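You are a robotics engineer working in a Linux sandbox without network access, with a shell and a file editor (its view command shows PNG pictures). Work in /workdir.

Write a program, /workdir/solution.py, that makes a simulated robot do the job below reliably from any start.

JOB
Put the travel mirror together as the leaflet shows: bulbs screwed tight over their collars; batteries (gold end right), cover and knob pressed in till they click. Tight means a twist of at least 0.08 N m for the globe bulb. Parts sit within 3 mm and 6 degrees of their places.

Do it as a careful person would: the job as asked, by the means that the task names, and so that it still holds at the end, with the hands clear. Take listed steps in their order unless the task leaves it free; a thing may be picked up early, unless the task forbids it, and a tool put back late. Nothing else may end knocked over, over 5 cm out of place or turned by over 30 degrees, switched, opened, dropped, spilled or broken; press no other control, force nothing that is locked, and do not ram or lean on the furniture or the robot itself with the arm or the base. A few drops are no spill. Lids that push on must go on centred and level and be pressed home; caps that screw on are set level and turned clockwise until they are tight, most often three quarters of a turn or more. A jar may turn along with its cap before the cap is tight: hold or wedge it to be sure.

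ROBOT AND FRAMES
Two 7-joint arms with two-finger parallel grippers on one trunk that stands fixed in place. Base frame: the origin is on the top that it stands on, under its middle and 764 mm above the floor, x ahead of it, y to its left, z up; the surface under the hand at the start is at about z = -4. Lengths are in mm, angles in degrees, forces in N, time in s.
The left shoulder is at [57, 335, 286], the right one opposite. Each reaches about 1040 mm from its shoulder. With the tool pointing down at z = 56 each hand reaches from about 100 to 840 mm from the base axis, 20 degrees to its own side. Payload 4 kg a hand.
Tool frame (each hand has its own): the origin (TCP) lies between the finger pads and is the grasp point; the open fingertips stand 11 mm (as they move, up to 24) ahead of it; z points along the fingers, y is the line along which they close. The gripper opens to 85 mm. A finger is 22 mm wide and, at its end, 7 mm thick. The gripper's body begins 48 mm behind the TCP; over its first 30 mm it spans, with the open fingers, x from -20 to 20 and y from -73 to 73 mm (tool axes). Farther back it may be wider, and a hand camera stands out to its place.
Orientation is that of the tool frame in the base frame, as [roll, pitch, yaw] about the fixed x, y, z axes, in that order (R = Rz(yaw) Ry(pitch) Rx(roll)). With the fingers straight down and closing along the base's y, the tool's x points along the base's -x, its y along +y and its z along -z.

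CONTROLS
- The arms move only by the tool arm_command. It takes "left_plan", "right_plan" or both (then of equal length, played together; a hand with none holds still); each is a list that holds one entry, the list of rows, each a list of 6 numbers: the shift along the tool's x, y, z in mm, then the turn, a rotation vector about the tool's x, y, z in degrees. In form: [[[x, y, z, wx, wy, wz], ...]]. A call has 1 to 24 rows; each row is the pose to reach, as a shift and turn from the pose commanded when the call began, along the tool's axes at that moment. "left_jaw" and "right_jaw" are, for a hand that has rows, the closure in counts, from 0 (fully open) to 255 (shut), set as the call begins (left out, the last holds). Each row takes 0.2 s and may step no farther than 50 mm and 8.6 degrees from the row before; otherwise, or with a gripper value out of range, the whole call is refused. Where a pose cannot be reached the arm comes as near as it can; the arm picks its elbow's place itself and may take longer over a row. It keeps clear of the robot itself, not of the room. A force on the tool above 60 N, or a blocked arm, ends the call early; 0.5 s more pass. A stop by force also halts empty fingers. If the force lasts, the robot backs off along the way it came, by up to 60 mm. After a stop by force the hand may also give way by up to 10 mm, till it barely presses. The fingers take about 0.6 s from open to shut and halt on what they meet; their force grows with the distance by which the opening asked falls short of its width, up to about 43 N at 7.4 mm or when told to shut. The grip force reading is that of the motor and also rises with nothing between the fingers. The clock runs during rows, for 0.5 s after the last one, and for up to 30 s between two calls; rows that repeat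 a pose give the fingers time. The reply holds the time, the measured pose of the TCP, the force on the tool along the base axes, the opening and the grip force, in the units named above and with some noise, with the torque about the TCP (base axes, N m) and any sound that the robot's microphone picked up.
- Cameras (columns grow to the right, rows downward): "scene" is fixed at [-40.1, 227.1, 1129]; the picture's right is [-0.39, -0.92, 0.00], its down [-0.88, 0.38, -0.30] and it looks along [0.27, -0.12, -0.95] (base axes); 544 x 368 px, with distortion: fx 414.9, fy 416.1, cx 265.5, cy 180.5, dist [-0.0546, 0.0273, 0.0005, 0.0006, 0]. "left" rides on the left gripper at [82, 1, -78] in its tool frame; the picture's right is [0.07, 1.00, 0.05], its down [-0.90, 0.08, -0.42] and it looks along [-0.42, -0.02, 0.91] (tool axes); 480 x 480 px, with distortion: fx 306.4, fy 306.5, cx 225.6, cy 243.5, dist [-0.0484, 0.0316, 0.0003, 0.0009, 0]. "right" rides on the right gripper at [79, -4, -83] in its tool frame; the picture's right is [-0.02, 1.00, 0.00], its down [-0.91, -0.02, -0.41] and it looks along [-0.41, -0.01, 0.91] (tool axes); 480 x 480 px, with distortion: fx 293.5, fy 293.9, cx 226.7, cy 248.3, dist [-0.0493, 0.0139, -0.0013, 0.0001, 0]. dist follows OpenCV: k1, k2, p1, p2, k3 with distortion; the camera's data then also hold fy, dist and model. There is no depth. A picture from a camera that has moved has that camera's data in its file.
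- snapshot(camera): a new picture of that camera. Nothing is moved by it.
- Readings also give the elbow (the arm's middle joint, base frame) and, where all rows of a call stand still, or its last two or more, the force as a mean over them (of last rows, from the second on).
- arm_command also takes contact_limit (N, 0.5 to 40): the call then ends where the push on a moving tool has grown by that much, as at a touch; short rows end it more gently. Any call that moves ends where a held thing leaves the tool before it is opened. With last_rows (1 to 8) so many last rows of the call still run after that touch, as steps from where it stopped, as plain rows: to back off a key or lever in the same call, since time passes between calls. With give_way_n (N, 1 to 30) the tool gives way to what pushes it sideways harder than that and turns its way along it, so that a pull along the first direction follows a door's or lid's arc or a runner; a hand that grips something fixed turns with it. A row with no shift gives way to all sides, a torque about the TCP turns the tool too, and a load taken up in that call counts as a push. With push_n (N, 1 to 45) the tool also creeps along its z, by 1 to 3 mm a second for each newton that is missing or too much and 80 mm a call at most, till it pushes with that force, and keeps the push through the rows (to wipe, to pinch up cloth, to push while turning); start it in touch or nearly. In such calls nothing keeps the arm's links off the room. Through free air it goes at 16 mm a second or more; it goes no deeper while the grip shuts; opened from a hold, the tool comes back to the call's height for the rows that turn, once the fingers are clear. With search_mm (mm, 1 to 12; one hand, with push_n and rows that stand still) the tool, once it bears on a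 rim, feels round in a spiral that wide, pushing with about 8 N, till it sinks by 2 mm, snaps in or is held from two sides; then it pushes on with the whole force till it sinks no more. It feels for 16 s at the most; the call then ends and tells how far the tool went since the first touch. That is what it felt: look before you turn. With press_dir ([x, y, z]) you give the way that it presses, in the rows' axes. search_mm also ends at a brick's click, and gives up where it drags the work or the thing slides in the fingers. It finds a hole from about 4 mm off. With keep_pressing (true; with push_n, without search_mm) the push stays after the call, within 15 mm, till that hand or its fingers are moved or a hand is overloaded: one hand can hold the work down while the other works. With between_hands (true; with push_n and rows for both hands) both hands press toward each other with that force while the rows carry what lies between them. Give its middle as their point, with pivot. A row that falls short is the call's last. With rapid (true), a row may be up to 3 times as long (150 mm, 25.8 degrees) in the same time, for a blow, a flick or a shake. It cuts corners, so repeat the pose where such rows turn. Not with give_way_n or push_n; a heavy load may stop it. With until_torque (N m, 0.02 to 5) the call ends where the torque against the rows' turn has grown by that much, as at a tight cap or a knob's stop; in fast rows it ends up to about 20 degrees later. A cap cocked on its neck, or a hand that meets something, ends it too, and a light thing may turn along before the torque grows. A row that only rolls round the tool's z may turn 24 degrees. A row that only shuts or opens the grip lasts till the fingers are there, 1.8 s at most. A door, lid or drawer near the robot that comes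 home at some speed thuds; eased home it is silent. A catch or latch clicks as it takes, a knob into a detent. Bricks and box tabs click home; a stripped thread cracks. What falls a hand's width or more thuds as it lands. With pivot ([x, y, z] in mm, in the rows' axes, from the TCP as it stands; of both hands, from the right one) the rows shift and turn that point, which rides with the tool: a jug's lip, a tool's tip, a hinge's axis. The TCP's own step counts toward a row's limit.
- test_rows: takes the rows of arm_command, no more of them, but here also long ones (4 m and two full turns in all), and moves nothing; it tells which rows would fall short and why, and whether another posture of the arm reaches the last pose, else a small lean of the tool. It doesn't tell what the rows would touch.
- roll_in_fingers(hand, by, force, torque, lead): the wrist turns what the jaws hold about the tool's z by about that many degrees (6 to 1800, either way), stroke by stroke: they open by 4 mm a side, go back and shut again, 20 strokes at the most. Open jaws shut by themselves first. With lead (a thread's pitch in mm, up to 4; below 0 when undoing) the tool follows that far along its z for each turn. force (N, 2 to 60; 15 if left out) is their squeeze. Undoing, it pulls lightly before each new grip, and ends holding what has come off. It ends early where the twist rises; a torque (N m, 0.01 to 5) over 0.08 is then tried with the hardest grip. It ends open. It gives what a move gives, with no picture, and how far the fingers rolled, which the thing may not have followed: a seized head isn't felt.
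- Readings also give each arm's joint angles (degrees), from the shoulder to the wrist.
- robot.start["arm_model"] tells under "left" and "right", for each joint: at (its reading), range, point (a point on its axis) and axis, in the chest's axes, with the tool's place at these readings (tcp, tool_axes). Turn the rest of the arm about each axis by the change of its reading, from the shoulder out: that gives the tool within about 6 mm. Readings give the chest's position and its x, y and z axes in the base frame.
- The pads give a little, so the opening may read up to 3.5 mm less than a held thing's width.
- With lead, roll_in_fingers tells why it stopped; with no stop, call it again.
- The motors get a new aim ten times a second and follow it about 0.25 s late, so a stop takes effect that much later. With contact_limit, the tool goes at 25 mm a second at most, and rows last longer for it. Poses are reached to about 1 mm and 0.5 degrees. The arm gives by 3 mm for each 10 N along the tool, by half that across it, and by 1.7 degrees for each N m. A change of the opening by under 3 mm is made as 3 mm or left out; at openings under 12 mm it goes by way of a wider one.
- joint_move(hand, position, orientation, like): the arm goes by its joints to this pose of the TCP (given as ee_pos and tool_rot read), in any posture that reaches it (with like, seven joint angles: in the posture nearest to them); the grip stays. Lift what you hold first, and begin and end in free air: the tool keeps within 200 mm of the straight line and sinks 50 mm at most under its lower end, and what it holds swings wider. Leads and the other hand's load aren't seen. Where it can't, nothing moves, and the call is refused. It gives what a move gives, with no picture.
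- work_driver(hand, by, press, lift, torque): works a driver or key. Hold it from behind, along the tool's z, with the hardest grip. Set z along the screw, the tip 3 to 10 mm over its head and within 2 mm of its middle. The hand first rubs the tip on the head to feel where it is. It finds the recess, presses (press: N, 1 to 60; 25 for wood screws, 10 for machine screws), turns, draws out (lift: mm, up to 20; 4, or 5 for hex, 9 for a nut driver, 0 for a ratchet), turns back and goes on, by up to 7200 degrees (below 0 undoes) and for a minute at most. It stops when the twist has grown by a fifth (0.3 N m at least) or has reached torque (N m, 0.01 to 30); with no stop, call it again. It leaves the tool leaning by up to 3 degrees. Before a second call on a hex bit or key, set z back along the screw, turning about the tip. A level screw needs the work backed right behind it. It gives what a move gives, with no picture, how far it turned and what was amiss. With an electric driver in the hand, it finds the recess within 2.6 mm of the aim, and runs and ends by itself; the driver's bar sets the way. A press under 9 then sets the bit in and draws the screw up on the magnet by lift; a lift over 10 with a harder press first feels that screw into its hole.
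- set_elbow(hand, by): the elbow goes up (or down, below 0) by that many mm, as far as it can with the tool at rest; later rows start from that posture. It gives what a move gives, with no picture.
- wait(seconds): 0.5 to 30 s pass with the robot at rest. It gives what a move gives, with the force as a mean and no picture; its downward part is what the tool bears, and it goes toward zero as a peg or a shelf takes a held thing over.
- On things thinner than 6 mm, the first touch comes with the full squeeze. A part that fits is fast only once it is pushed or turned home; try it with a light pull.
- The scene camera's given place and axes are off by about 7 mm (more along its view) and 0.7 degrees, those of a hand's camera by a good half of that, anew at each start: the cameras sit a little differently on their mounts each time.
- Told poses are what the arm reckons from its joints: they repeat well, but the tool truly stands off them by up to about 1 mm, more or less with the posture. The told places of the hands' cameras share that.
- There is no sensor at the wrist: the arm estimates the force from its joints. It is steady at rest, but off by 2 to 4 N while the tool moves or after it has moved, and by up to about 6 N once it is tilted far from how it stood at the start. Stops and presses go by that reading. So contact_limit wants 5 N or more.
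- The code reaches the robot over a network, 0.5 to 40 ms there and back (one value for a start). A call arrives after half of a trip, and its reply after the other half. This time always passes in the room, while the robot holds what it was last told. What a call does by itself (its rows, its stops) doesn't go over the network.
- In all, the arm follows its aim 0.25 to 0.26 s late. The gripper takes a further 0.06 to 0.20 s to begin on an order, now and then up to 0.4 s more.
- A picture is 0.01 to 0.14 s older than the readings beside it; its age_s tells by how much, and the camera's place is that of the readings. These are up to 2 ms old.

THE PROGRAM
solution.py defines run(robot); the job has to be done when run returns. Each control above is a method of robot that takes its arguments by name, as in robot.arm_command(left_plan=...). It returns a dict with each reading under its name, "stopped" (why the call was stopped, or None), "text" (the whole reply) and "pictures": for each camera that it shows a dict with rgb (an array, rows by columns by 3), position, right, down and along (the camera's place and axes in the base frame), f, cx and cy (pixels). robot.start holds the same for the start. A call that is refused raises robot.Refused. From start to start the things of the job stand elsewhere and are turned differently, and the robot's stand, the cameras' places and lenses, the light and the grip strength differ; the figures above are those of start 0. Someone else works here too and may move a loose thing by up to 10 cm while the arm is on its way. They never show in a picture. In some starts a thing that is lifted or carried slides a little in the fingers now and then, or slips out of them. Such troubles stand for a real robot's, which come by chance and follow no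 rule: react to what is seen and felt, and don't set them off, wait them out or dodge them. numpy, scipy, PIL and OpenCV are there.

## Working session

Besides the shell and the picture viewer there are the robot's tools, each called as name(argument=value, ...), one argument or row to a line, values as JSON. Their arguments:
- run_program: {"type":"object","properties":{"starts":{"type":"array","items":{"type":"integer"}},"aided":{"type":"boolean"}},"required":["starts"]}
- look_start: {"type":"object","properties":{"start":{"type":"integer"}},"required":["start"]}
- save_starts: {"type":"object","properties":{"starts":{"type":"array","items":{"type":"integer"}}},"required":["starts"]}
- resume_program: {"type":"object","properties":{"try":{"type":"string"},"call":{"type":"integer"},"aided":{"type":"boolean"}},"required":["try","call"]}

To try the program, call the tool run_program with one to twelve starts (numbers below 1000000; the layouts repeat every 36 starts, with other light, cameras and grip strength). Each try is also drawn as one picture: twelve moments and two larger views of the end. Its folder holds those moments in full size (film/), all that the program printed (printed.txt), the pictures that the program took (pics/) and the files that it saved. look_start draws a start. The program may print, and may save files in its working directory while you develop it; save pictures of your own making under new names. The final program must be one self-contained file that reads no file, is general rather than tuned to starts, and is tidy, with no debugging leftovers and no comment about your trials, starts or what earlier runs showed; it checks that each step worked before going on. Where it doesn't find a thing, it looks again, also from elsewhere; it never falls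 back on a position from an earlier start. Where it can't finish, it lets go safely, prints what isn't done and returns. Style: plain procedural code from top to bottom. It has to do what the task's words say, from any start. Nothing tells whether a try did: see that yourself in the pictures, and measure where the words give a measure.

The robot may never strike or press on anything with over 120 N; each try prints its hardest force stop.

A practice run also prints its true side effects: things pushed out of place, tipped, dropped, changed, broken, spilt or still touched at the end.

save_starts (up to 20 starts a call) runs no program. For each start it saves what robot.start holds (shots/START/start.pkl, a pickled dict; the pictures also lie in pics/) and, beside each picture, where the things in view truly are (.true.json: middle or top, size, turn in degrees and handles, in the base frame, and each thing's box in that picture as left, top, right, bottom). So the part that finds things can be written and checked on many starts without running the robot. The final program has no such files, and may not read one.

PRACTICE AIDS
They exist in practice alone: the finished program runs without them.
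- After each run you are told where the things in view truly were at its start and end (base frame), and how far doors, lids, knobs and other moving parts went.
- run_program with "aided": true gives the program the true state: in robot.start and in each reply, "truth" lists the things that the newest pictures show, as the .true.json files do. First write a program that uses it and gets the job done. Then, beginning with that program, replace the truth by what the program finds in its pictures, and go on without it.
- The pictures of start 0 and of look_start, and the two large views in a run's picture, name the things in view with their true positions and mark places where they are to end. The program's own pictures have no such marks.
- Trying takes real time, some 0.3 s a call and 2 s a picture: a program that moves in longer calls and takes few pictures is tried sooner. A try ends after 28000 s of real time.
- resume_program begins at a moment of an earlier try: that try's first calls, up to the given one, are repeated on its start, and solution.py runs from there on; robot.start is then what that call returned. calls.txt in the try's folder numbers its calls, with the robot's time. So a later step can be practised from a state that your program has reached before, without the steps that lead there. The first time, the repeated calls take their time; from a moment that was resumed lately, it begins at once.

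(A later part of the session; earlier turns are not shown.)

```bash
cd /workdir; wc -l dev/src/*; cat dev/src/10_head.py dev/src/15_kinds.py dev/src/20_world.py dev/src/30_arm.py
```

```text
  153 dev/src/10_head.py
   39 dev/src/15_kinds.py
  129 dev/src/20_world.py
  149 dev/src/30_arm.py
  162 dev/src/40_vision.py
  247 dev/src/50_mirror.py
  245 dev/src/60_parts.py
  143 dev/src/70_plan.py
  203 dev/src/80_handle.py
  162 dev/src/90_job.py
   77 dev/src/95_dev.py
 1709 total
"""Puts the travel mirror together in the leaflet's order: batteries, cover, knob, collars, bulbs.

The mirror and the parts are found by fitting their outlines to the hand cameras' pictures.
Each part is measured before it is taken and again in the fingers, is set down by touch, and is
checked in its seat. Poses are 4 x 4 matrices in the base frame; units are mm, degrees and N.
"""
from types import SimpleNamespace

import cv2
import numpy as np
from numpy.linalg import inv, norm
from scipy.spatial.transform import Rotation

X, Y, Z = np.eye(3)
DOWN = np.diag([1.0, -1.0, -1.0, 1.0])

# The robot.
HANDS = ("left", "right")
OUTWARD = {"left": 1, "right": -1}
UPPER_ARM, FOREARM, WRIST_TO_TCP = 420.8, 314.4, 309.5
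FULL_OPENING = 85.0
STIFFNESS = 2.6  # N/mm along the tool

# The kit, at scale 1 and in the mirror's frame: from the middle of its top face, x points to the
# right (the gold ends' way) and y toward the leaflet. The scale is measured.
MAT_LEVEL, TABLE_LEVEL, TRAY_LEVEL = -22.0, -31.2, -4.3
MAT = (-434, 430, -158.6, 180.6)
FRAME = (-160, 160, -133.8, 135.8)
GLASS = (-90, 90, -74.3, 122.7)
TRAY = (-351.8, -213, -56.7, 148.7)
SOCKETS = [(x, y) for x in (-126, 126) for y in (99, 31, -37)]
CRADLES = [(-114.7 + 57.8 * i, -106) for i in range(4)]
SHAFT = (128, -106)
THREAD_LEAD = 2.5
TIGHT = 0.25  # N m: well over the 0.08 that is asked for, and over the reading's drift
TRAY_HOLES = [(-282.4 + x, 46 + y) for x in (-37.5, 37.5) for y in (-75, 0, 75)]

# What the program knows at present; run() fills it.
S = SimpleNamespace()


# ---------------------------------------------------------------- geometry

def shift(offset):
    offset = np.asarray(offset, float)
    pose = np.zeros(offset.shape[:-1] + (4, 4)) + np.eye(4)
    pose[..., :3, 3] = offset
    return pose


def turn(axis, degrees=1.0):
    vectors = np.multiply.outer(np.asarray(degrees, float), axis)
    matrices = Rotation.from_rotvec(vectors.reshape(-1, 3), degrees=True).as_matrix()
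    pose = shift(0 * vectors)
    pose[..., :3, :3] = matrices.reshape(vectors.shape[:-1] + (3, 3))
    return pose


def nudge(values):
    return shift(values[:3]) @ turn(values[3:6])


def turned(pose, rotation):
    """The pose turned about its own origin by a rotation that is given in base axes."""
    return shift(spot(pose)) @ rotation @ shift(-spot(pose)) @ pose


def raised(pose, height):
    return shift(np.multiply.outer(height, Z)) @ pose


def spot(pose):
    return pose[..., :3, 3]


def apply(pose, points):
    return points @ np.swapaxes(pose[..., :3, :3], -1, -2) + pose[..., None, :3, 3]


def combined(*stacks):
    """Every product of one pose from each stack."""
    poses = np.eye(4)[None]
    for stack in stacks:
        poses = (poses[:, None] @ np.reshape(stack, (1, -1, 4, 4))).reshape(-1, 4, 4)
    return poses


def turn_vector(pose):
    return Rotation.from_matrix(pose[..., :3, :3]).as_rotvec(degrees=True)


def unit(vectors):
    return vectors / (norm(vectors, axis=-1, keepdims=True) + 1e-9)


def dot(a, b):
    return (a * b).sum(-1)


def acos(cosine):
    return np.degrees(np.arccos(np.clip(cosine, -1, 1)))


def atan2(y, x):
    return np.degrees(np.arctan2(y, x))


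def swing(start, end):
    """The shortest turn that takes one direction to another."""
    return turn(unit(np.cross(start, end)), acos(dot(start, end)))


def box(x0, x1, y0, y1, z0, z1):
    return np.array([[x, y, z] for x in (x0, x1) for y in (y0, y1) for z in (z0, z1)], float)


def circle(radius, z, centre=(0, 0), count=36):
    angles = np.arange(count) * 2 * np.pi / count
    return np.c_[radius * np.cos(angles), radius * np.sin(angles), 0 * angles] + (*centre, z)


def lathe(profile, centre=(0, 0)):
    return np.concatenate([circle(radius, z, centre) for radius, z in profile])


def rectangle(x0, x1, y0, y1, z):
    corners = np.array([[x0, y0, z], [x1, y0, z], [x1, y1, z], [x0, y1, z]], float)
    return np.concatenate([np.linspace(a, b, int(norm(b - a) / 10) + 1, endpoint=False)
                           for a, b in zip(corners, np.roll(corners, -1, 0))])


def on_mirror(x, y, z):
    return S.mirror @ shift(S.scale * np.array([x, y, z]))


def on_kit(x, y, z):
    """Like on_mirror, but for the mat, tray and leaflet, which stay if the mirror slides."""
    return S.kit @ shift(S.scale * np.array([x, y, z]))


def inside(area, frame, points):
    """How far the points lie inside an area of the kit; below 0 outside it."""
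    x, y = np.moveaxis(apply(inv(frame), points)[..., :2] / S.scale, -1, 0)
    return np.min([x - area[0], area[1] - x, y - area[2], area[3] - y], axis=0)


def ground_level(points):
    """The height of the table, mat, tray or mirror under the points."""
    level = np.select([inside(FRAME, S.mirror, points) > 0, inside(TRAY, S.tray, points) > 0,
                       inside(MAT, S.kit, points) > 0], [0, TRAY_LEVEL, MAT_LEVEL], TABLE_LEVEL)
    return S.kit[2, 3] + S.scale * level


# ---------------------------------------------------------------- the parts

# A part's frame lies in its middle (a bulb's in its globe), with the axes of the mirror when it
# is fitted. width: across the grip; shape: see outline(); steps: cylinders (radius, from, to) and
# balls (x, y, z, radius) that cover it; seats: where it belongs on the mirror.
GLOBE = [(20 * np.cos(a), 20 * np.sin(a)) for a in np.radians(np.arange(-85, 86, 10))]
BALL = [(lathe(GLOBE), 0, True)]
LONG = ("battery", "cover")
KINDS = {
    "battery": SimpleNamespace(
        width=14.0, least_share=0.45, seats=[(*cradle, 7.0) for cradle in CRADLES],
        shape=[(lathe([(6.9, -24.5), (6.9, 24.4)])[:, ::-1], 0, True)],
        steps=[(7, -25, 25)], balls=[(x, 0, 0, 8) for x in (-20, 0, 20)]),
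    "cover": SimpleNamespace(
        width=28.6, least_share=0.85, seats=[(-28, -106, 9.7)],
        shape=[(rectangle(-119.3, 119.3, -14.3, 14.3, 9.7), 1, False)],
        steps=[], balls=[(x, 0, 0, 16) for x in range(-110, 111, 20)]),
    "knob": SimpleNamespace(
        width=25.0, least_share=0.75, seats=[(*SHAFT, 8.3)],
        shape=[(lathe([(12.2, -8.3), (12.2, 8.3)]), 0, True), (circle(12.2, 8.3), 0, False)],
        steps=[(12.5, -8.3, 8.3)], balls=[(0, 0, 0, 14)]),
    "collar": SimpleNamespace(
        width=34.0, least_share=0.72, seats=[(*socket, 8.0) for socket in SOCKETS],
        shape=[(lathe([(16.6, -8), (16.6, 8)]), 0, True), (circle(16.6, 8), 0, False),
               (circle(11, 8), 0, False)],
        steps=[(17, -8, 8)], balls=[(0, 0, 0, 17)]),
    "bulb": SimpleNamespace(
        width=40.0, least_share=0.62, seats=[(*socket, 37.2) for socket in SOCKETS],
        shape=[(lathe(GLOBE), 1, True), (lathe([(12.5, -22), (12.5, -15.6)]), 1, True),
               (lathe([(3, -36), (5.8, -33), (5.8, -22)]), 0, True)],
        steps=[(20, -10, 10), (17, -16, 16), (12.5, -22, 20), (6, -36, -22)],
        balls=[(0, 0, 0, 20), (0, 0, -28, 9)]),
}


def scaled(pose):
    return pose @ np.diag([S.scale, S.scale, S.scale, 1])


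# ---------------------------------------------------------------- obstacles

def block(frame, x0, x1, y0, y1, z0, z1):
    """An obstacle is a box with rounded upright edges: its pose, half sizes and edge radius."""
    low, high = S.scale * np.array([[x0, y0, z0], [x1, y1, z1]])
    return frame @ shift((low + high) / 2), (high - low) / 2, 0.0


def column(frame, radius, z0, z1):
    return frame @ shift(Z * (z0 + z1) / 2), np.array([0, 0, (z1 - z0) / 2]), radius


def part_obstacles(part):
    if part.kind == "cover":
        return [block(part.pose, -119.3, 119.3, -14.3, 14.3, -9.7, 9.7)]
    frame = part.pose @ turn(Y, 90) if part.kind == "battery" else part.pose
    return [column(frame, *S.scale * np.array(step)) for step in KINDS[part.kind].steps]


def obstacles(skip=None):
    """Everything known that stands above the mat, but for one part."""
    found = [column(np.eye(4), 52, -20, 62), column(shift(90 * Z) @ turn(Y, -12), 28, 0, 1100),
             (shift([-12, 0, 85]), np.array([40, 0, 30]), 28)]
    for shoulder in S.shoulder.values():
        foot = shift([*shoulder[:2], 0])
        found += [column(foot, 50, 0, 200), column(foot, 58, 200, 345), (foot, np.array([52, 52, 6]), 0)]
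    if S.kit is None:
        return found
    leaflet = on_kit(0, 0, TABLE_LEVEL) @ shift(192 * Y)
    found += [block(S.tray, *TRAY, MAT_LEVEL, TRAY_LEVEL), block(S.mirror, *FRAME, MAT_LEVEL, 0),
              (leaflet @ turn(X, 60) @ shift([0, 50, -8]), np.array([212, 50, 10]), 0),
              (leaflet @ turn(X, 61.5) @ shift([0, 205, -12]), np.array([220, 110, 16]), 0),
              (leaflet @ shift([0, 150, 70]), np.array([212, 60, 70]), 0),
              column(on_mirror(*SHAFT, 0), 3, 0, 11)]
    found += [column(on_mirror(*socket, 0), 10.5, 0, 15.2) for socket in SOCKETS]
    found += [block(S.mirror, x + side - 6, x + side + 6, y - 10.75, y + 10.75, 0, 9.4)
              for x, y in CRADLES for side in (-23, 23)]
    for part in S.parts:
        if part is not skip and part is not S.held:
            found += part_obstacles(part)
    return found


def distance(points, things):
    """From each point to the nearest of these obstacles; below 0 inside one."""
    flat = points.reshape(-1, 3)
    nearest = np.full(len(flat), 100.0)
    for frame, half, radius in things:
        local = (flat - spot(frame)) @ frame[:3, :3]
        across, along, up = (abs(local) - half).T
        side = np.hypot(np.maximum(across, 0), np.maximum(along, 0)) - radius
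        side += np.minimum(np.maximum(across, along), 0)
        outer = np.hypot(np.maximum(side, 0), np.maximum(up, 0))
        nearest = np.minimum(nearest, outer + np.minimum(np.maximum(side, up), 0))
    return nearest.reshape(points.shape[:-1])


def fingertip(opening):
    """How far the fingertips stand ahead of the TCP."""
    return np.sqrt(57.15 ** 2 - (opening / 2 - 6) ** 2) - 32.85


def finger_points(opening, side):
    tip, pad = fingertip(opening), opening / 2
    profile = [(pad, tip), (pad + 7, tip), (pad + 13, tip - 8), (pad + 13, tip - 20),
               (pad + 16, tip - 32), (pad, tip - 37), (pad + 32, tip - 42)]
    return np.array([[x, side * y, z] for y, z in profile for x in (-11, 0, 11)])


def hand_balls(opening):
    """Balls (x, y, z, radius) in the tool frame that cover the gripper, camera and wrist."""
    balls = [(0, 0, -96, 42), (0, 0, -135, 44), (0, 0, -175, 44), (0, 0, -215, 44), (0, 0, -265, 50),
             (0, 0, -310, 56), (84, 0, -97, 27), (55, 0, -105, 24), (-40, 0, -94, 26), (0, 0, -66, 22)]
    for side in (-1, 1):
        balls += [(60, side * 30, -148, 30), (0, side * 52, -72, 26), (0, side * 28, -66, 22),
                  (0, side * (opening / 2 + 19), fingertip(opening) - 52, 18)]
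        balls += [(*point, 0) for point in finger_points(opening, side)]
    return np.array(balls, float)


def posture(hand, tools):
    """The joint angles for these tool poses with the elbow up, and how well they are in reach."""
    along = tools[..., :3, 2]
    wrist = spot(tools) - WRIST_TO_TCP * along
    arm = wrist - S.shoulder[hand]
    span, bearing, ahead = norm(arm, axis=-1), atan2(arm[..., 1], arm[..., 0]), unit(arm * (X + Y))
    j2 = acos(arm[..., 2] / span) - acos((UPPER_ARM ** 2 + span ** 2 - FOREARM ** 2) / (2 * UPPER_ARM * span))
    j4 = 180 - acos((UPPER_ARM ** 2 + FOREARM ** 2 - span ** 2) / (2 * UPPER_ARM * FOREARM))
    lean = np.radians(j2)[..., None]
    elbow = S.shoulder[hand] + UPPER_ARM * (np.sin(lean) * ahead + np.cos(lean) * Z)
    forearm, across = unit(wrist - elbow), np.cross(Z, ahead)
    hinge = unit(np.cross(forearm, along))
    j5 = atan2(dot(np.cross(across, hinge), forearm), dot(across, hinge))
    j6 = acos(dot(forearm, along))
    j7 = atan2(-dot(hinge, tools[..., :3, 0]), -dot(hinge, tools[..., :3, 1]))
    sign = OUTWARD[hand]
    joints = np.stack([-sign * bearing, j2, 0 * j2, j4, sign * j5, j6, sign * j7], -1)
    spare = np.min([span - 248, 729 - span, 2 * (108 - j6), 2 * (88 + sign * bearing),
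                    2 * (165 - sign * bearing)], axis=0)
    return SimpleNamespace(joints=joints, spare=spare, elbow=elbow, wrist=wrist)


def robot_balls(hand, tools, opening):
    """The middles and radii of balls that cover the hand and arm at each tool pose."""
    balls, arm = hand_balls(opening), posture(hand, tools)
    links = [arm.elbow + share * (end - arm.elbow)
             for end in (arm.wrist, S.shoulder[hand]) for share in (0.1, 0.35, 0.6)]
    middles = np.concatenate([apply(tools, balls[:, :3]), np.stack(links, -2)], -2)
    return middles, np.r_[balls[:, 3], np.full(len(links), 62.0)]


def pose_cost(hand, tools, opening, skip=None):
    """How awkward each tool pose is; infinite where it is out of reach or would touch something."""
    arm = posture(hand, tools)
    roll = abs(arm.joints[:, 6])
    cost = np.maximum(1 - arm.spare / 60, 0) * 3 + np.maximum(roll - 115, 0) / 15
    cost += (arm.joints[:, 4] / 60) ** 2 + np.maximum(15 - arm.joints[:, 5], 0) / 3
    possible = (arm.spare > 0) & (roll < 158) & (tools[:, 2, 2] < -0.2)
    cost[~possible] = np.inf
    if possible.any():
        middles, radii = robot_balls(hand, tools[possible], opening)
        room = (distance(middles, obstacles(skip)) - radii).min(1)
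        doubt = (distance(middles, S.unknown) - radii).min(1)
        above = (middles[..., 2] - radii - ground_level(middles)).min(1)
        cost[possible] += np.where((room > 0.5) & (above > 0.5),
                                   np.maximum(8 - room, 0) / 2 + np.maximum(30 - doubt, 0) / 4, np.inf)
    return cost


# ---------------------------------------------------------------- moving the arms

def measured(hand):
    pose = shift(S.reply[hand + "_ee_pos"])
    pose[:3, :3] = Rotation.from_euler("xyz", S.reply[hand + "_tool_rot"], degrees=True).as_matrix()
    return pose


def reading(hand, name):
    return np.asarray(S.reply[f"{hand}_{name}"], float)


def as_rows(start, poses):
    relative = inv(start) @ np.array(poses)
    turns = turn_vector(relative)
    for i in range(1, len(turns)):
        if norm(turns[i - 1]) > 120 and turns[i] @ turns[i - 1] < 0:
            turns[i] *= 1 - 360 / norm(turns[i])
    return [np.c_[spot(relative), turns].round(4).tolist()]


def steps_through(start, waypoints, step, angle):
    poses = []
    for goal in waypoints:
        offset, vector = spot(goal) - spot(start), turn_vector(inv(start) @ goal)
        count = int(max(norm(offset) / step, norm(vector) / angle)) + 1
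        shares = np.arange(1, count + 1) / count
        poses += list(shift(np.outer(shares, offset)) @ start @ turn(vector, shares))
        start = goal
    return poses


def move(hand, *waypoints, opening=None, step=45.0, angle=8.4, rest=0, **options):
    """Goes straight from pose to pose. Returns why the robot stopped early, or None."""
    poses = steps_through(S.aim[hand], waypoints or [S.aim[hand]], step, angle)
    poses += poses[-1:] * rest
    if opening is not None:
        options[hand + "_jaw"] = int(round(255 * (1 - min(opening, FULL_OPENING) / FULL_OPENING)))
    while poses:
        batch, poses = poses[:24], poses[24:]
        S.reply = S.robot.arm_command(**{hand + "_plan": as_rows(S.aim[hand], batch)}, **options)
        S.sounds += str(S.reply.get("heard") or "")
        stopped, short = S.reply["stopped"], "out of reach" in S.reply["text"]
        S.aim[hand] = measured(hand) if stopped or short else batch[-1]
        if "push_n" in options:
            S.aim[hand] = raised(measured(hand), -max(reading(hand, "force")[2], 0) / STIFFNESS)
        if S.held is not None and reading(hand, "opening") < 4:
            S.held.pose, S.held = shift([*spot(measured(hand))[:2], S.mirror[2, 3]]), None
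            raise RuntimeError("the part slipped out of the fingers")
        if stopped and "left the tool" in stopped:
            gaps = norm((np.array(batch) - S.aim[hand]) @ np.diag([100, 100, 100, 1]), axis=(1, 2))
            poses = steps_through(S.aim[hand], batch[gaps.argmin():], step, angle) + poses
        elif stopped or short:
            return stopped or "out of reach"
    return None


def free_move(hand, *waypoints, **options):
    """A move that should touch nothing."""
    stopped = move(hand, *waypoints, **options)
    if stopped:
        raise RuntimeError(f"the {hand} arm stopped: {stopped}")
    goal = S.aim[hand]
    if norm(spot(measured(hand)) - spot(goal)) > 1.5:
        S.aim[hand] = shift(spot(measured(hand)) - spot(goal)) @ goal
        move(hand, goal, step=10)


def arc(hand, start, goal, height, inward, extra_turns):
    """Tool poses at one height from over the start to over the goal, round the arm's own base."""
    ends = []
    for tool in (start, goal):
        arm = posture(hand, tool).wrist - S.shoulder[hand]
        bearing = atan2(arm[1], arm[0])
        local = turn(Z, -bearing) @ tool
        roll = turn_vector(inv(swing(-Z, local[:3, 2]) @ DOWN) @ local)[2]
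        ends.append(np.r_[bearing, norm(arm[:2]), roll, local[:3, 2]])
    ends[1][2] += 360 * extra_turns

    def pose_at(share):
        bearing, radius, roll, *along = ends[0] + share * (ends[1] - ends[0])
        tool = turn(Z, bearing) @ swing(-Z, unit(np.array(along))) @ DOWN @ turn(Z, roll)
        rise = height - WRIST_TO_TCP * tool[2, 2] - S.shoulder[hand][2]
        limits = np.sqrt(np.maximum(np.array([248, 729]) ** 2 - rise ** 2, 0))
        radius = max(radius - inward * np.sin(np.pi * share), min(radius, 330))
        wrist = S.shoulder[hand] + turn(Z, bearing)[:3, :3] @ [np.clip(radius, *limits), 0, rise]
        return shift(wrist) @ tool @ shift(WRIST_TO_TCP * Z)

    coarse = np.array([pose_at(share) for share in np.linspace(0, 1, 9)])
    changes = inv(coarse[:-1]) @ coarse[1:]
    count = int(8 * max(norm(spot(changes), axis=1).max() / 43, norm(turn_vector(changes), axis=1).max() / 8))
    return np.array([pose_at(share) for share in np.linspace(0, 1, count + 2)])


def route(hand, goal, opening, extra_turns):
    """The lowest way to the goal that keeps the hand and what it holds clear of everything."""
    things = obstacles() + S.unknown
    lowest = max(S.aim[hand][2, 3], goal[2, 3])
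    for height in lowest + np.array([0, 20, 45, 80, 130, 200, 280, 340]):
        for inward in (0, 100):
            tools = arc(hand, S.aim[hand], goal, height, inward, extra_turns)
            middles, radii = robot_balls(hand, tools, opening)
            room = (distance(middles, things) - radii).min()
            if S.held is not None:
                ends = S.scale * np.array(KINDS[S.held.kind].balls, float)
                room = min(room, (distance(apply(tools @ S.in_hand, ends[:, :3]), things) - ends[:, 3]).min())
            if room > 10 or len(tools) == 2 and norm(spot(goal - S.aim[hand])[:2]) < 8 or height > 340:
                return tools
    return tools


def travel(hand, goal, opening=None, then=None):
    """Takes the hand up, across and down to the goal, in a posture that can go on to `then`."""
    if S.working not in (None, hand):
        park(S.working)
    S.working = hand
    widest = max(reading(hand, "opening"), opening or 0)
    onward = [goal] if then is None else [goal, then]
    joints = reading(hand, "joint angles")

    def final_roll(extra_turns):
        tools = arc(hand, S.aim[hand], goal, max(S.aim[hand][2, 3], goal[2, 3]), 0, extra_turns)
        rolls = np.unwrap(posture(hand, tools).joints[:, [4, 6]].sum(1), period=360)
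        return abs(joints[4] + joints[6] + rolls[-1] - rolls[0] - posture(hand, goal).joints[4])

    for extra_turns in sorted((0, -1, 1), key=final_roll)[:2]:
        tools = route(hand, goal, widest, extra_turns)
        sample = [*tools[:-1:len(tools) // 20 + 1], tools[-1], *onward]
        if "fall short" not in S.robot.test_rows(**{hand + "_plan": as_rows(S.aim[hand], sample)})["text"]:
            free_move(hand, *tools, goal, opening=opening, rest=1)
            if norm(reading(hand, "elbow") - posture(hand, goal).elbow) > 210:
                S.reply = S.robot.set_elbow(hand=hand, by=float(posture(hand, goal).elbow[2] - reading(hand, "elbow")[2] - 8))
            return
    over = [arc(hand, tool, tool, 340, 0, 0)[0] for tool in (S.aim[hand], goal)]
    move(hand, over[0], opening=opening)
    S.reply = S.robot.joint_move(
        hand=hand, position=spot(over[1]).tolist(), like=posture(hand, over[1]).joints.tolist(),
        orientation=Rotation.from_matrix(goal[:3, :3]).as_euler("xyz", degrees=True).tolist())
    S.aim[hand] = measured(hand)
    free_move(hand, goal)


def park(hand):
    """Swings the arm out to its own side, high above everything."""
    foot = shift([*S.shoulder[hand][:2], 0])
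    travel(hand, foot @ turn(Z, 80 * OUTWARD[hand]) @ shift([400, 0, 345]) @ DOWN)
    S.working = None
```

```bash
cd /workdir; cat dev/src/40_vision.py dev/src/50_mirror.py
```

```text
# ---------------------------------------------------------------- pictures

def camera_pose(shot):
    pose = shift(shot["position"])
    pose[:3, :3] = np.c_[shot["right"], shot["down"], shot["along"]]
    return pose


def photograph(camera):
    shot = S.robot.snapshot(camera=camera)["pictures"][camera]
    picture = SimpleNamespace(
        camera=camera, told=camera_pose(shot), distortion=np.array(shot.get("dist", [0] * 5), float),
        focal=np.array([shot["f"], shot.get("fy", shot["f"])]), centre=np.array([shot["cx"], shot["cy"]]),
        rgb=cv2.GaussianBlur(np.asarray(shot["rgb"], np.float32), (0, 0), 0.7))
    across, down = (cv2.Sobel(picture.rgb, cv2.CV_32F, k, 1 - k, ksize=5, scale=1 / 128) for k in (1, 0))
    picture.grain = np.dstack([(across ** 2 - down ** 2).mean(2), (2 * across * down).mean(2)])
    picture.grain /= (across ** 2 + down ** 2).mean(2)[..., None] + 5  # the edges' doubled directions
    picture.clear = np.zeros(picture.rgb.shape[:2], np.uint8)
    picture.clear[5:-5, 5:-5] = 1
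    if camera in HANDS:
        picture.tool = picture.told @ inv(S.mount[camera])
        picture.opening = float(reading(camera, "opening"))
        for side in (-1, 1):
            finger = finger_points(picture.opening, side)
            root = box(-19, 19, side * 12, side * 72, -62, -55)
            knuckle = finger[-6:] * [1.7, 1, 1]
            hide(picture, apply(picture.tool, finger))
            hide(picture, apply(picture.tool, np.r_[knuckle, root]))
    return picture


def viewpoint(picture):
    """Where the camera truly stood."""
    return picture.told @ S.eye[picture.camera]


def through_lens(picture, points):
    """The pixels of points that are given in the camera's frame."""
    depth = np.maximum(points[..., 2], np.hypot(points[..., 0], points[..., 1]) / 1.7 + 1e-6)
    x, y = points[..., 0] / depth, points[..., 1] / depth
    k1, k2, p1, p2, k3 = picture.distortion
    r2 = x * x + y * y
    gain = 1 + r2 * (k1 + r2 * (k2 + r2 * k3))
    bent = [x * gain + 2 * p1 * x * y + p2 * (r2 + 2 * x * x), y * gain + p1 * (r2 + 2 * y * y) + 2 * p2 * x * y]
    return np.stack(bent, -1) * picture.focal + picture.centre


def project(picture, points):
    return through_lens(picture, apply(inv(viewpoint(picture)), points))


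def sample(image, pixels, method=cv2.INTER_LINEAR):
    """The image's values at any array of pixel positions; 0 outside it."""
    flat = pixels.reshape(-1, 2).astype(np.float32)
    padded = np.pad(flat, ((0, 512 - len(flat) % 512), (0, 0))).reshape(-1, 512, 2)
    values = cv2.remap(image, padded, None, method).reshape(-1, *image.shape[2:])
    return values[:len(flat)].reshape(pixels.shape[:-1] + image.shape[2:])


def is_clear(picture, pixels):
    return sample(picture.clear, pixels, cv2.INTER_NEAREST) > 0


def hide(picture, points):
    """Marks the pixels that a convex body covers."""
    hull = cv2.convexHull(project(picture, points).round().astype(np.int32))
    cv2.fillConvexPoly(picture.clear, hull, 0)
    cv2.polylines(picture.clear, [hull], True, 0, 7)


def hide_part(picture, part):
    points = np.concatenate([piece[0] for piece in KINDS[part.kind].shape])
    hide(picture, apply(scaled(part.pose), np.r_[points, points * [1, 1, -1 if part.kind == "cover" else 1]]))


def outline(picture, shape, placing):
    """Points along the edges that a shape shows, their normals in the picture and their shades.

    A shape is a list of pieces (points, shade, solid). A solid piece is a convex body, any other
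    a flat face that looks up. Shade is 1 if it is lighter than its surroundings, -1 if darker
    and 0 if that varies. `placing` takes the shape's frame to the camera's.
    """
    loops = []
    for points, shade, solid in shape:
        pixels = through_lens(picture, apply(placing, points))
        if not is_clear(picture, np.r_[pixels, [pixels.mean(0)]]).any():
            continue
        if solid:
            order = cv2.convexHull(pixels.astype(np.float32), returnPoints=False).ravel()
            loops.append((points[order], pixels[order], shade, solid))
        elif cv2.contourArea(pixels.astype(np.float32), True) < -20:
            loops.append((points[::-1], pixels[::-1], shade, solid))
    normals = [unit((np.roll(pixels, -1, 0) - pixels)[:, ::-1] * [1, -1]) for _, pixels, _, _ in loops]
    found = [np.zeros((0, 6))]
    for k, (points, pixels, shade, solid) in enumerate(loops):
        lengths = np.r_[0, np.cumsum(norm(np.roll(pixels, -1, 0) - pixels, axis=1))]
        along = np.interp(np.arange(1, lengths[-1], max(2, lengths[-1] / 250)), lengths, np.arange(len(lengths)))
        side, share = along.astype(int), (along % 1)[:, None]
        spots = points[side] * (1 - share) + np.roll(points, -1, 0)[side] * share
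        seen = apply(placing, spots)
        at = through_lens(picture, seen)
        shown = is_clear(picture, at)
        for other, (rim, corners, _, other_solid) in enumerate(loops):
            if solid and other_solid and other != k:
                beyond = (at + 1.5 * normals[k][side]) @ normals[other].T - dot(corners, normals[other])
                in_front = norm(seen, axis=1) < norm(apply(placing, rim), axis=1).mean() - 12
                shown &= (beyond.max(1) > 1) | (in_front & (shade == 0))
        found.append(np.c_[spots, normals[k][side], np.full(len(side), shade)][shown])
    found = np.concatenate(found)
    return found[:, :3], found[:, 3:5], found[:, 5]


def nearest_edges(picture, pixels, normals, shades, reach):
    """Offset and strength of the best edge within reach along each normal."""
    offsets = np.arange(-reach - 1, reach + 1.01, 0.5)
    line = pixels[:, None] + offsets[:, None] * normals[:, None]
    beside = normals[:, None, ::-1] * [1, -1]
    profile = sum(sample(picture.rgb, line + side * beside, cv2.INTER_CUBIC) for side in (-1, 0, 1)) / 3
    change = profile[:, 2:] - profile[:, :-2]
    slope = np.where(shades[:, None] == 0, np.sqrt((change ** 2).mean(2)), -shades[:, None] * change.mean(2))
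    before, here, after, offsets = slope[:, :-2], slope[:, 1:-1], slope[:, 2:], offsets[2:-2]
    peaks = np.maximum(here, 0) * (here >= before) * (here >= after)
    best = np.arange(len(pixels)), np.argmax(peaks / (1 + 2 * (offsets / reach) ** 2), axis=1)
    curve = np.minimum(before - 2 * here + after, -1e-6)
    return offsets[best[1]] + np.clip((before - after) / curve, -1, 1)[best] / 4, peaks[best]


def fit(views, spreads, reaches):
    """Finds the parameters, starting from 0, that lay the shapes' outlines on the pictures' edges.

    A view is (picture, shape, placing), with placing a function of the parameters. Returns the
    parameters and, for each view, the share of the outline that lies on an edge.
    """
    spreads = np.r_[spreads, 0.3]  # the last parameter is the glare that widens light things
    values, shares = np.zeros(len(spreads)), np.zeros(len(views))
    for reach in reaches:
        misses, slopes, strengths, owners = [], [], [], []
        for k, (picture, shape, placing) in enumerate(views):
            points, normals, shades = outline(picture, shape, placing(values))
            if len(points) < 12:
                continue
            placings = np.array([placing(values + little) for little in np.diag(spreads * 1e-3)])
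            pixels = through_lens(picture, apply(placings, points))
            offsets, strength = nearest_edges(picture, pixels[-1], normals, shades, reach)
            misses.append(offsets - shades * values[-1])
            slopes.append(np.c_[dot(pixels[:-1] - pixels[-1], normals).T / 1e-3, shades * spreads[-1]])
            strengths.append(strength)
            owners.append(np.full(len(points), k))
        if not misses:
            return values, 0 * shares
        miss, slope, strength, owner = map(np.concatenate, (misses, slopes, strengths, owners))
        change = np.zeros(len(values))
        for width in np.geomspace(reach, reach / 6, 8):
            weight = np.clip(strength / 6 - 0.3, 0, 1) / (1 + ((miss - slope @ change) / width) ** 2)
            change = np.linalg.solve(slope.T @ (slope * weight[:, None]) + np.eye(len(values)),
                                     slope.T @ (weight * miss) - values / spreads)
        values = values + change * spreads
        on_edge = (abs(miss - slope @ change) < 0.9) & (strength > 2.5)
        shares = np.array([on_edge[owner == k].sum() / max((owner == k).sum(), 1) for k in range(len(views))])
    return values, shares


# ---------------------------------------------------------------- finding the mirror

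def mirror_shape(with_frame):
    """The mirror's dark fittings, as far as no fitted part hides them, and its long edges."""
    shape = []
    for socket, collar, bulb in zip(SOCKETS, KINDS["collar"].seats, KINDS["bulb"].seats):
        if collar in free_seats("collar"):
            shape += [(lathe([(10.5, 0), (10.5, 15.2)], socket), -1, True)]
        elif bulb in free_seats("bulb"):
            shape += [(circle(11.1, 15.6, socket), -1, False)]
    for x, y, z in KINDS["battery"].seats if free_seats("cover") else []:
        shape += [(box(x + side * 12, x + side * 29, y - 10.75, y + 10.75, 0, 9.4), -1, True) for side in (-1, 1)]
        middle = box(-13, 13, -7.3, 7.3, -z, 1 - z) if (x, y, z) in free_seats("battery") else KINDS["battery"].shape[0][0]
        shape += [(middle + (x, y, z), -1, True)]
    if with_frame:
        shape += [(rectangle(*FRAME, -1.8), 1, False), (rectangle(*GLASS, 2.5), -1, False)]
    return shape


def plan_view(picture, middle, half, step):
    """The picture laid on a level square: its points, their colours and whether they are seen."""
    ticks = np.arange(-half, half + 0.1, step)
    points = middle + ticks[None, :, None] * X + ticks[:, None, None] * Y
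    pixels = project(picture, points)
    return points, sample(picture.rgb, pixels), is_clear(picture, pixels)


def mirror_guesses(picture, middle, half, step):
    """Poses at which the picture is most like a white frame with dark fittings, the best first."""
    points, colours, seen = plan_view(picture, middle, half, step)
    light = np.log(colours.min(2) + 20)
    light = np.where(seen, light - np.median(light[seen]), 0).astype(np.float32)
    ticks = np.arange(-(240 // step), 240 // step + 1) * step
    grid = (ticks[None, :, None] * X + ticks[:, None, None] * Y) / S.scale
    guesses = []
    for yaw in range(0, 360, 3):
        x, y, _ = np.moveaxis(apply(turn(Z, -yaw), grid), -1, 0)
        beyond = np.maximum(abs(x) - FRAME[1], abs(y - 1) - 135)
        socket = np.min([np.hypot(x - a, y - b) for a, b in SOCKETS], axis=0) - 10
        cradle = np.maximum(abs(x + 28) - 116, abs(y + 106) - 8)
        white = (beyond < -2) & (socket > 4) & (cradle > 6) & (np.maximum(abs(x) - 94, abs(y - 24) - 102) > 0)
        pairs = [(socket < 0, white & (socket < 16)), (cradle < 0, white & (cradle < 18)),
                 (abs(beyond - 10) < 8, white & (beyond > -16))]
        contrasts = [cv2.filter2D(light, -1, bright / bright.sum() - dark / dark.sum()) for dark, bright in pairs]
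        score = np.prod(np.maximum(contrasts, 0), axis=0)
        guesses.append((score.max(), shift(points.reshape(-1, 3)[score.argmax()]) @ turn(Z, yaw)))
    return [pose for _, pose in sorted(guesses, key=lambda guess: -guess[0])]


def views_of(hand, point, span):
    """Tool poses from which the hand's camera has the point in its clear part, and their costs."""
    leans = np.r_[np.eye(4)[None], turn(circle(1, 0, count=8), [18, 34, 50]).reshape(-1, 4, 4)]
    cameras = combined(shift(point), leans, turn(Z, np.arange(0, 360, 30)), shift(Z * span) @ DOWN @ turn(X, -9))
    tools = cameras @ inv(S.mount[hand])
    slant = acos((cameras[:, 2, 3] - point[2]) / span)
    cost = pose_cost(hand, tools, FULL_OPENING) + slant / 8
    middles, radii = robot_balls(hand, tools, FULL_OPENING)
    cost[(distance(middles, obstacles() + S.unknown) - radii).min(1) < 25] = np.inf
    return tools, cost + 20 * hidden(np.broadcast_to(point, (len(tools), 3)), spot(cameras))


def hidden(points, eyes):
    """Whether something tall stands between each point and its eye."""
    way = points[..., None, :] + unit(eyes - points)[..., None, :] * np.arange(70, 300, 6)[:, None]
    tall = [thing for thing in obstacles() if norm(thing[1]) > 45]
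    return (distance(way, tall) < 4).any(-1)


def look_at(point, span, hands=HANDS, roll=None, not_from=()):
    """Takes a picture of the point from about that far away, with the hand that suits best."""
    choices = []
    for hand in hands:
        tools, cost = views_of(hand, point, span)
        wanted = reading(hand, "joint angles")[6] if roll is None else roll
        cost += abs(posture(hand, tools).joints[:, 6] - wanted) / (120 if roll is None else 12)
        cost += 1.5 * (hand != S.working)
        for picture in not_from:
            cost += 12 * np.maximum(1 - norm(spot(tools @ S.mount[hand] - picture.told), axis=1) / (0.62 * span), 0)
        choices += [(cost[i], hand, tools[i]) for i in np.argsort(cost)[:3] if np.isfinite(cost[i])]
    for _, hand, tool in sorted(choices, key=lambda choice: choice[0]):
        try:
            travel(hand, tool, None if S.held else FULL_OPENING)
        except (RuntimeError, S.robot.Refused) as trouble:
            print("Taking another viewpoint:", trouble)
            continue
        return photograph(hand)
    raise RuntimeError("no hand can look at that place")


def calibrate(hand, pictures):
    """Fits the mirror's pose and scale together with how the camera sits on the hand."""
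    pads = [(np.array([[-11, y, -20], [-11, y, 11], [8, y, 11]]), -1, True) for y in (-42.65, 42.65)]

    def eye(values):
        return S.eye[hand] @ nudge(values)

    def mirror(values):
        return S.mirror @ shift(values[6:9]) @ turn(Z, values[9])

    def mirror_view(k, picture):
        def placing(values):
            arm_error, size = shift(values[11 + 3 * k:14 + 3 * k]), np.diag([*[S.scale + values[10]] * 3, 1])
            return inv(picture.told @ eye(values)) @ arm_error @ mirror(values) @ size
        return picture, mirror_shape(False), placing

    def pad_view(picture):
        whole = SimpleNamespace(**{**vars(picture), "clear": np.ones_like(picture.clear)})
        return whole, pads, lambda values: inv(S.mount[hand] @ eye(values))

    views = [mirror_view(k, picture) for k, picture in enumerate(pictures)]
    spreads = np.r_[[4] * 3, [0.5] * 3, [10] * 3, 3, 0.04, [0.3] * 3 * len(pictures)]
    for more, reaches in (([], (9, 7, 5, 3)), ([pad_view(picture) for picture in pictures], (6, 4, 3, 2, 2))):
        values, shares = fit(views + more, spreads, reaches)
        log("calibrate", hand, values[:11], values[-1], shares)  #dev
        if np.median(shares[:len(views)]) < 0.6:
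            return False
        S.eye[hand], S.mirror, S.scale = eye(values), mirror(values), S.scale + values[10]
    S.kit = S.tray = S.mirror
    log("mirror", spot(S.mirror), float(atan2(S.mirror[1, 0], S.mirror[0, 0])), float(S.scale * 320))  #dev
    return True


def settle_on_mirror(picture, guess, height_spread):
    """The mirror's pose near a rough guess, and the share of its outline that the picture confirms."""
    def mirror(values):
        return guess @ shift(values[:3]) @ turn(Z, values[3])

    view = picture, mirror_shape(True), lambda values: inv(viewpoint(picture)) @ scaled(mirror(values))
    values, shares = fit([view], [10, 10, height_spread, 3], (12, 9, 6, 4, 3))
    log("settle", values, shares)  #dev
    return mirror(values), shares[0]


def set_mirror(pose):
    S.mirror = pose
    for part in S.parts:
        if part.seat:
            part.pose = raised(on_mirror(*part.seat), part.proud)


def follow_mirror(picture, seat):
    """Refines the mirror's pose near a seat. False if the picture doesn't show it where expected."""
    for part in S.parts:
        if part.seat and part.kind in ("cover", "knob", "bulb"):
            hide_part(picture, part)
    to_camera, start, pivot = inv(viewpoint(picture)), S.mirror, shift(S.scale * np.array(seat))

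    def mirror(values):
        return start @ pivot @ shift(values[:3]) @ turn(Z, values[3]) @ inv(pivot)

    for with_frame, spreads, reaches in ((True, [2, 2, 0.3, 0.5], (9, 6, 4, 3)), (False, [0.5, 0.5, 0.15, 0.1], (3, 2, 2))):
        view = picture, mirror_shape(with_frame), lambda values: to_camera @ scaled(mirror(values))
        values, shares = fit([view], spreads, reaches)
        log("  follow", values, shares)  #dev
        if with_frame and shares[0] < 0.5:
            return False
        start = mirror(values)
    set_mirror(start)
    return True


def find_mirror_again(hands=HANDS):
    picture = look_at(spot(S.mirror), 380, hands)
    pose, share = settle_on_mirror(picture, S.mirror, 0.3)
    if share < 0.7:
        pose, share = settle_on_mirror(picture, mirror_guesses(picture, spot(S.mirror), 300, 3)[0], 0.3)
    if share < 0.5:
        raise RuntimeError("the mirror is not where it was")
    set_mirror(pose)
    return picture


def follow_tray(picture):
    """Refines the tray's pose from the holes that the picture shows."""
    shape = [(circle(7.5, TRAY_LEVEL, hole), -1, False) for hole in TRAY_HOLES]
    to_camera, pivot = inv(viewpoint(picture)), shift(S.scale * np.r_[np.mean(TRAY_HOLES, 0), 0])

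    def tray(values):
        return S.tray @ pivot @ shift(values[:3]) @ turn(Z, values[3]) @ inv(pivot)

    picture = SimpleNamespace(**{**vars(picture), "clear": picture.clear.copy()})
    for part in loose("bulb"):
        hide_part(picture, part)
    values, shares = fit([(picture, shape, lambda values: to_camera @ scaled(tray(values)))], [2, 2, 0.1, 1], (8, 5, 3, 2))
    log("  tray", values, shares)  #dev
    if shares[0] > 0.6:
        S.tray = tray(values)


def mark_unknown(overview):
    """Counts large dark things and all that lies well away from the kit as tall obstacles."""
    S.unknown = [block(S.kit, *area, TABLE_LEVEL, 250) for area in
                 ((-1500, -600, -900, 900), (660, 1500, -900, 900))]
    points, colours, seen = plan_view(overview, spot(on_kit(0, 0, TABLE_LEVEL)), 900, 5)
    table = seen & (abs(inside(MAT, S.kit, points) + 60) < 50)
    dark = seen & (colours.max(2) < 0.45 * np.median(colours.max(2)[table])) & (inside(MAT, S.kit, points) < -10)
    dark = cv2.morphologyEx(dark.astype(np.uint8), cv2.MORPH_CLOSE, np.ones((5, 5), np.uint8))
    cores = cv2.morphologyEx(dark, cv2.MORPH_OPEN, cv2.getStructuringElement(cv2.MORPH_ELLIPSE, (31, 31)))
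    dark &= cv2.dilate(cores, cv2.getStructuringElement(cv2.MORPH_ELLIPSE, (15, 15)))
    S.dark = points, dark  #dev
    for contour in cv2.findContours(cv2.erode(dark, np.ones((7, 7), np.uint8)), cv2.RETR_LIST, cv2.CHAIN_APPROX_NONE)[0]:
        rim = points[contour[::6, 0, 1], contour[::6, 0, 0]]
        S.unknown += [column(shift(point), 22, 0, 265) for point in rim[inside(MAT, S.kit, rim) > -230]]


def find_mirror():
    """Finds the mirror from above, then measures it with both hands' cameras."""
    overview = photograph("scene")
    tried = []
    for guess in mirror_guesses(overview, np.array([400, 0, 26.0]), 700, 4):
        if len(tried) == 5 or any(norm(spot(guess - other)) < 120 for other in tried):
            continue
        tried.append(guess)
        S.kit = S.tray = S.mirror = guess
        mark_unknown(overview)
        picture = look_at(spot(guess), 420)
        S.mirror, share = settle_on_mirror(picture, mirror_guesses(picture, spot(guess), 300, 3)[0], 10)
        if share > 0.45:
            break
    else:
        raise RuntimeError("the mirror was not found")
    S.kit = S.tray = S.mirror
    return overview


def survey(overview):
    """Lets each hand look at the mirror from several sides and at its half of the table."""
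    places = [spot(on_kit(x, y, MAT_LEVEL)) for x, y in ((-130, -215), (-390, -180), (-390, 120), (-130, 130),
                                                       (130, 130), (390, 120), (390, -180), (130, -215))]
    pictures = []
    for hand in sorted(HANDS, key=lambda hand: hand != S.working):
        for span in (300, 350):
            shots = []
            for roll in (-100, 100, 0):
                shots.append(look_at(spot(on_mirror(0, -10, 0)), span, [hand], roll, shots))
            if calibrate(hand, shots):
                break
        else:
            raise RuntimeError(f"the {hand} camera does not show the mirror clearly")
        for place in places:
            costs = {other: views_of(other, place, 340)[1].min() + norm(place - S.shoulder[other]) / 1000
                     for other in HANDS}
            if min(costs, key=costs.get) == hand:
                pictures.append(look_at(place, 340, [hand]))
    return pictures
```

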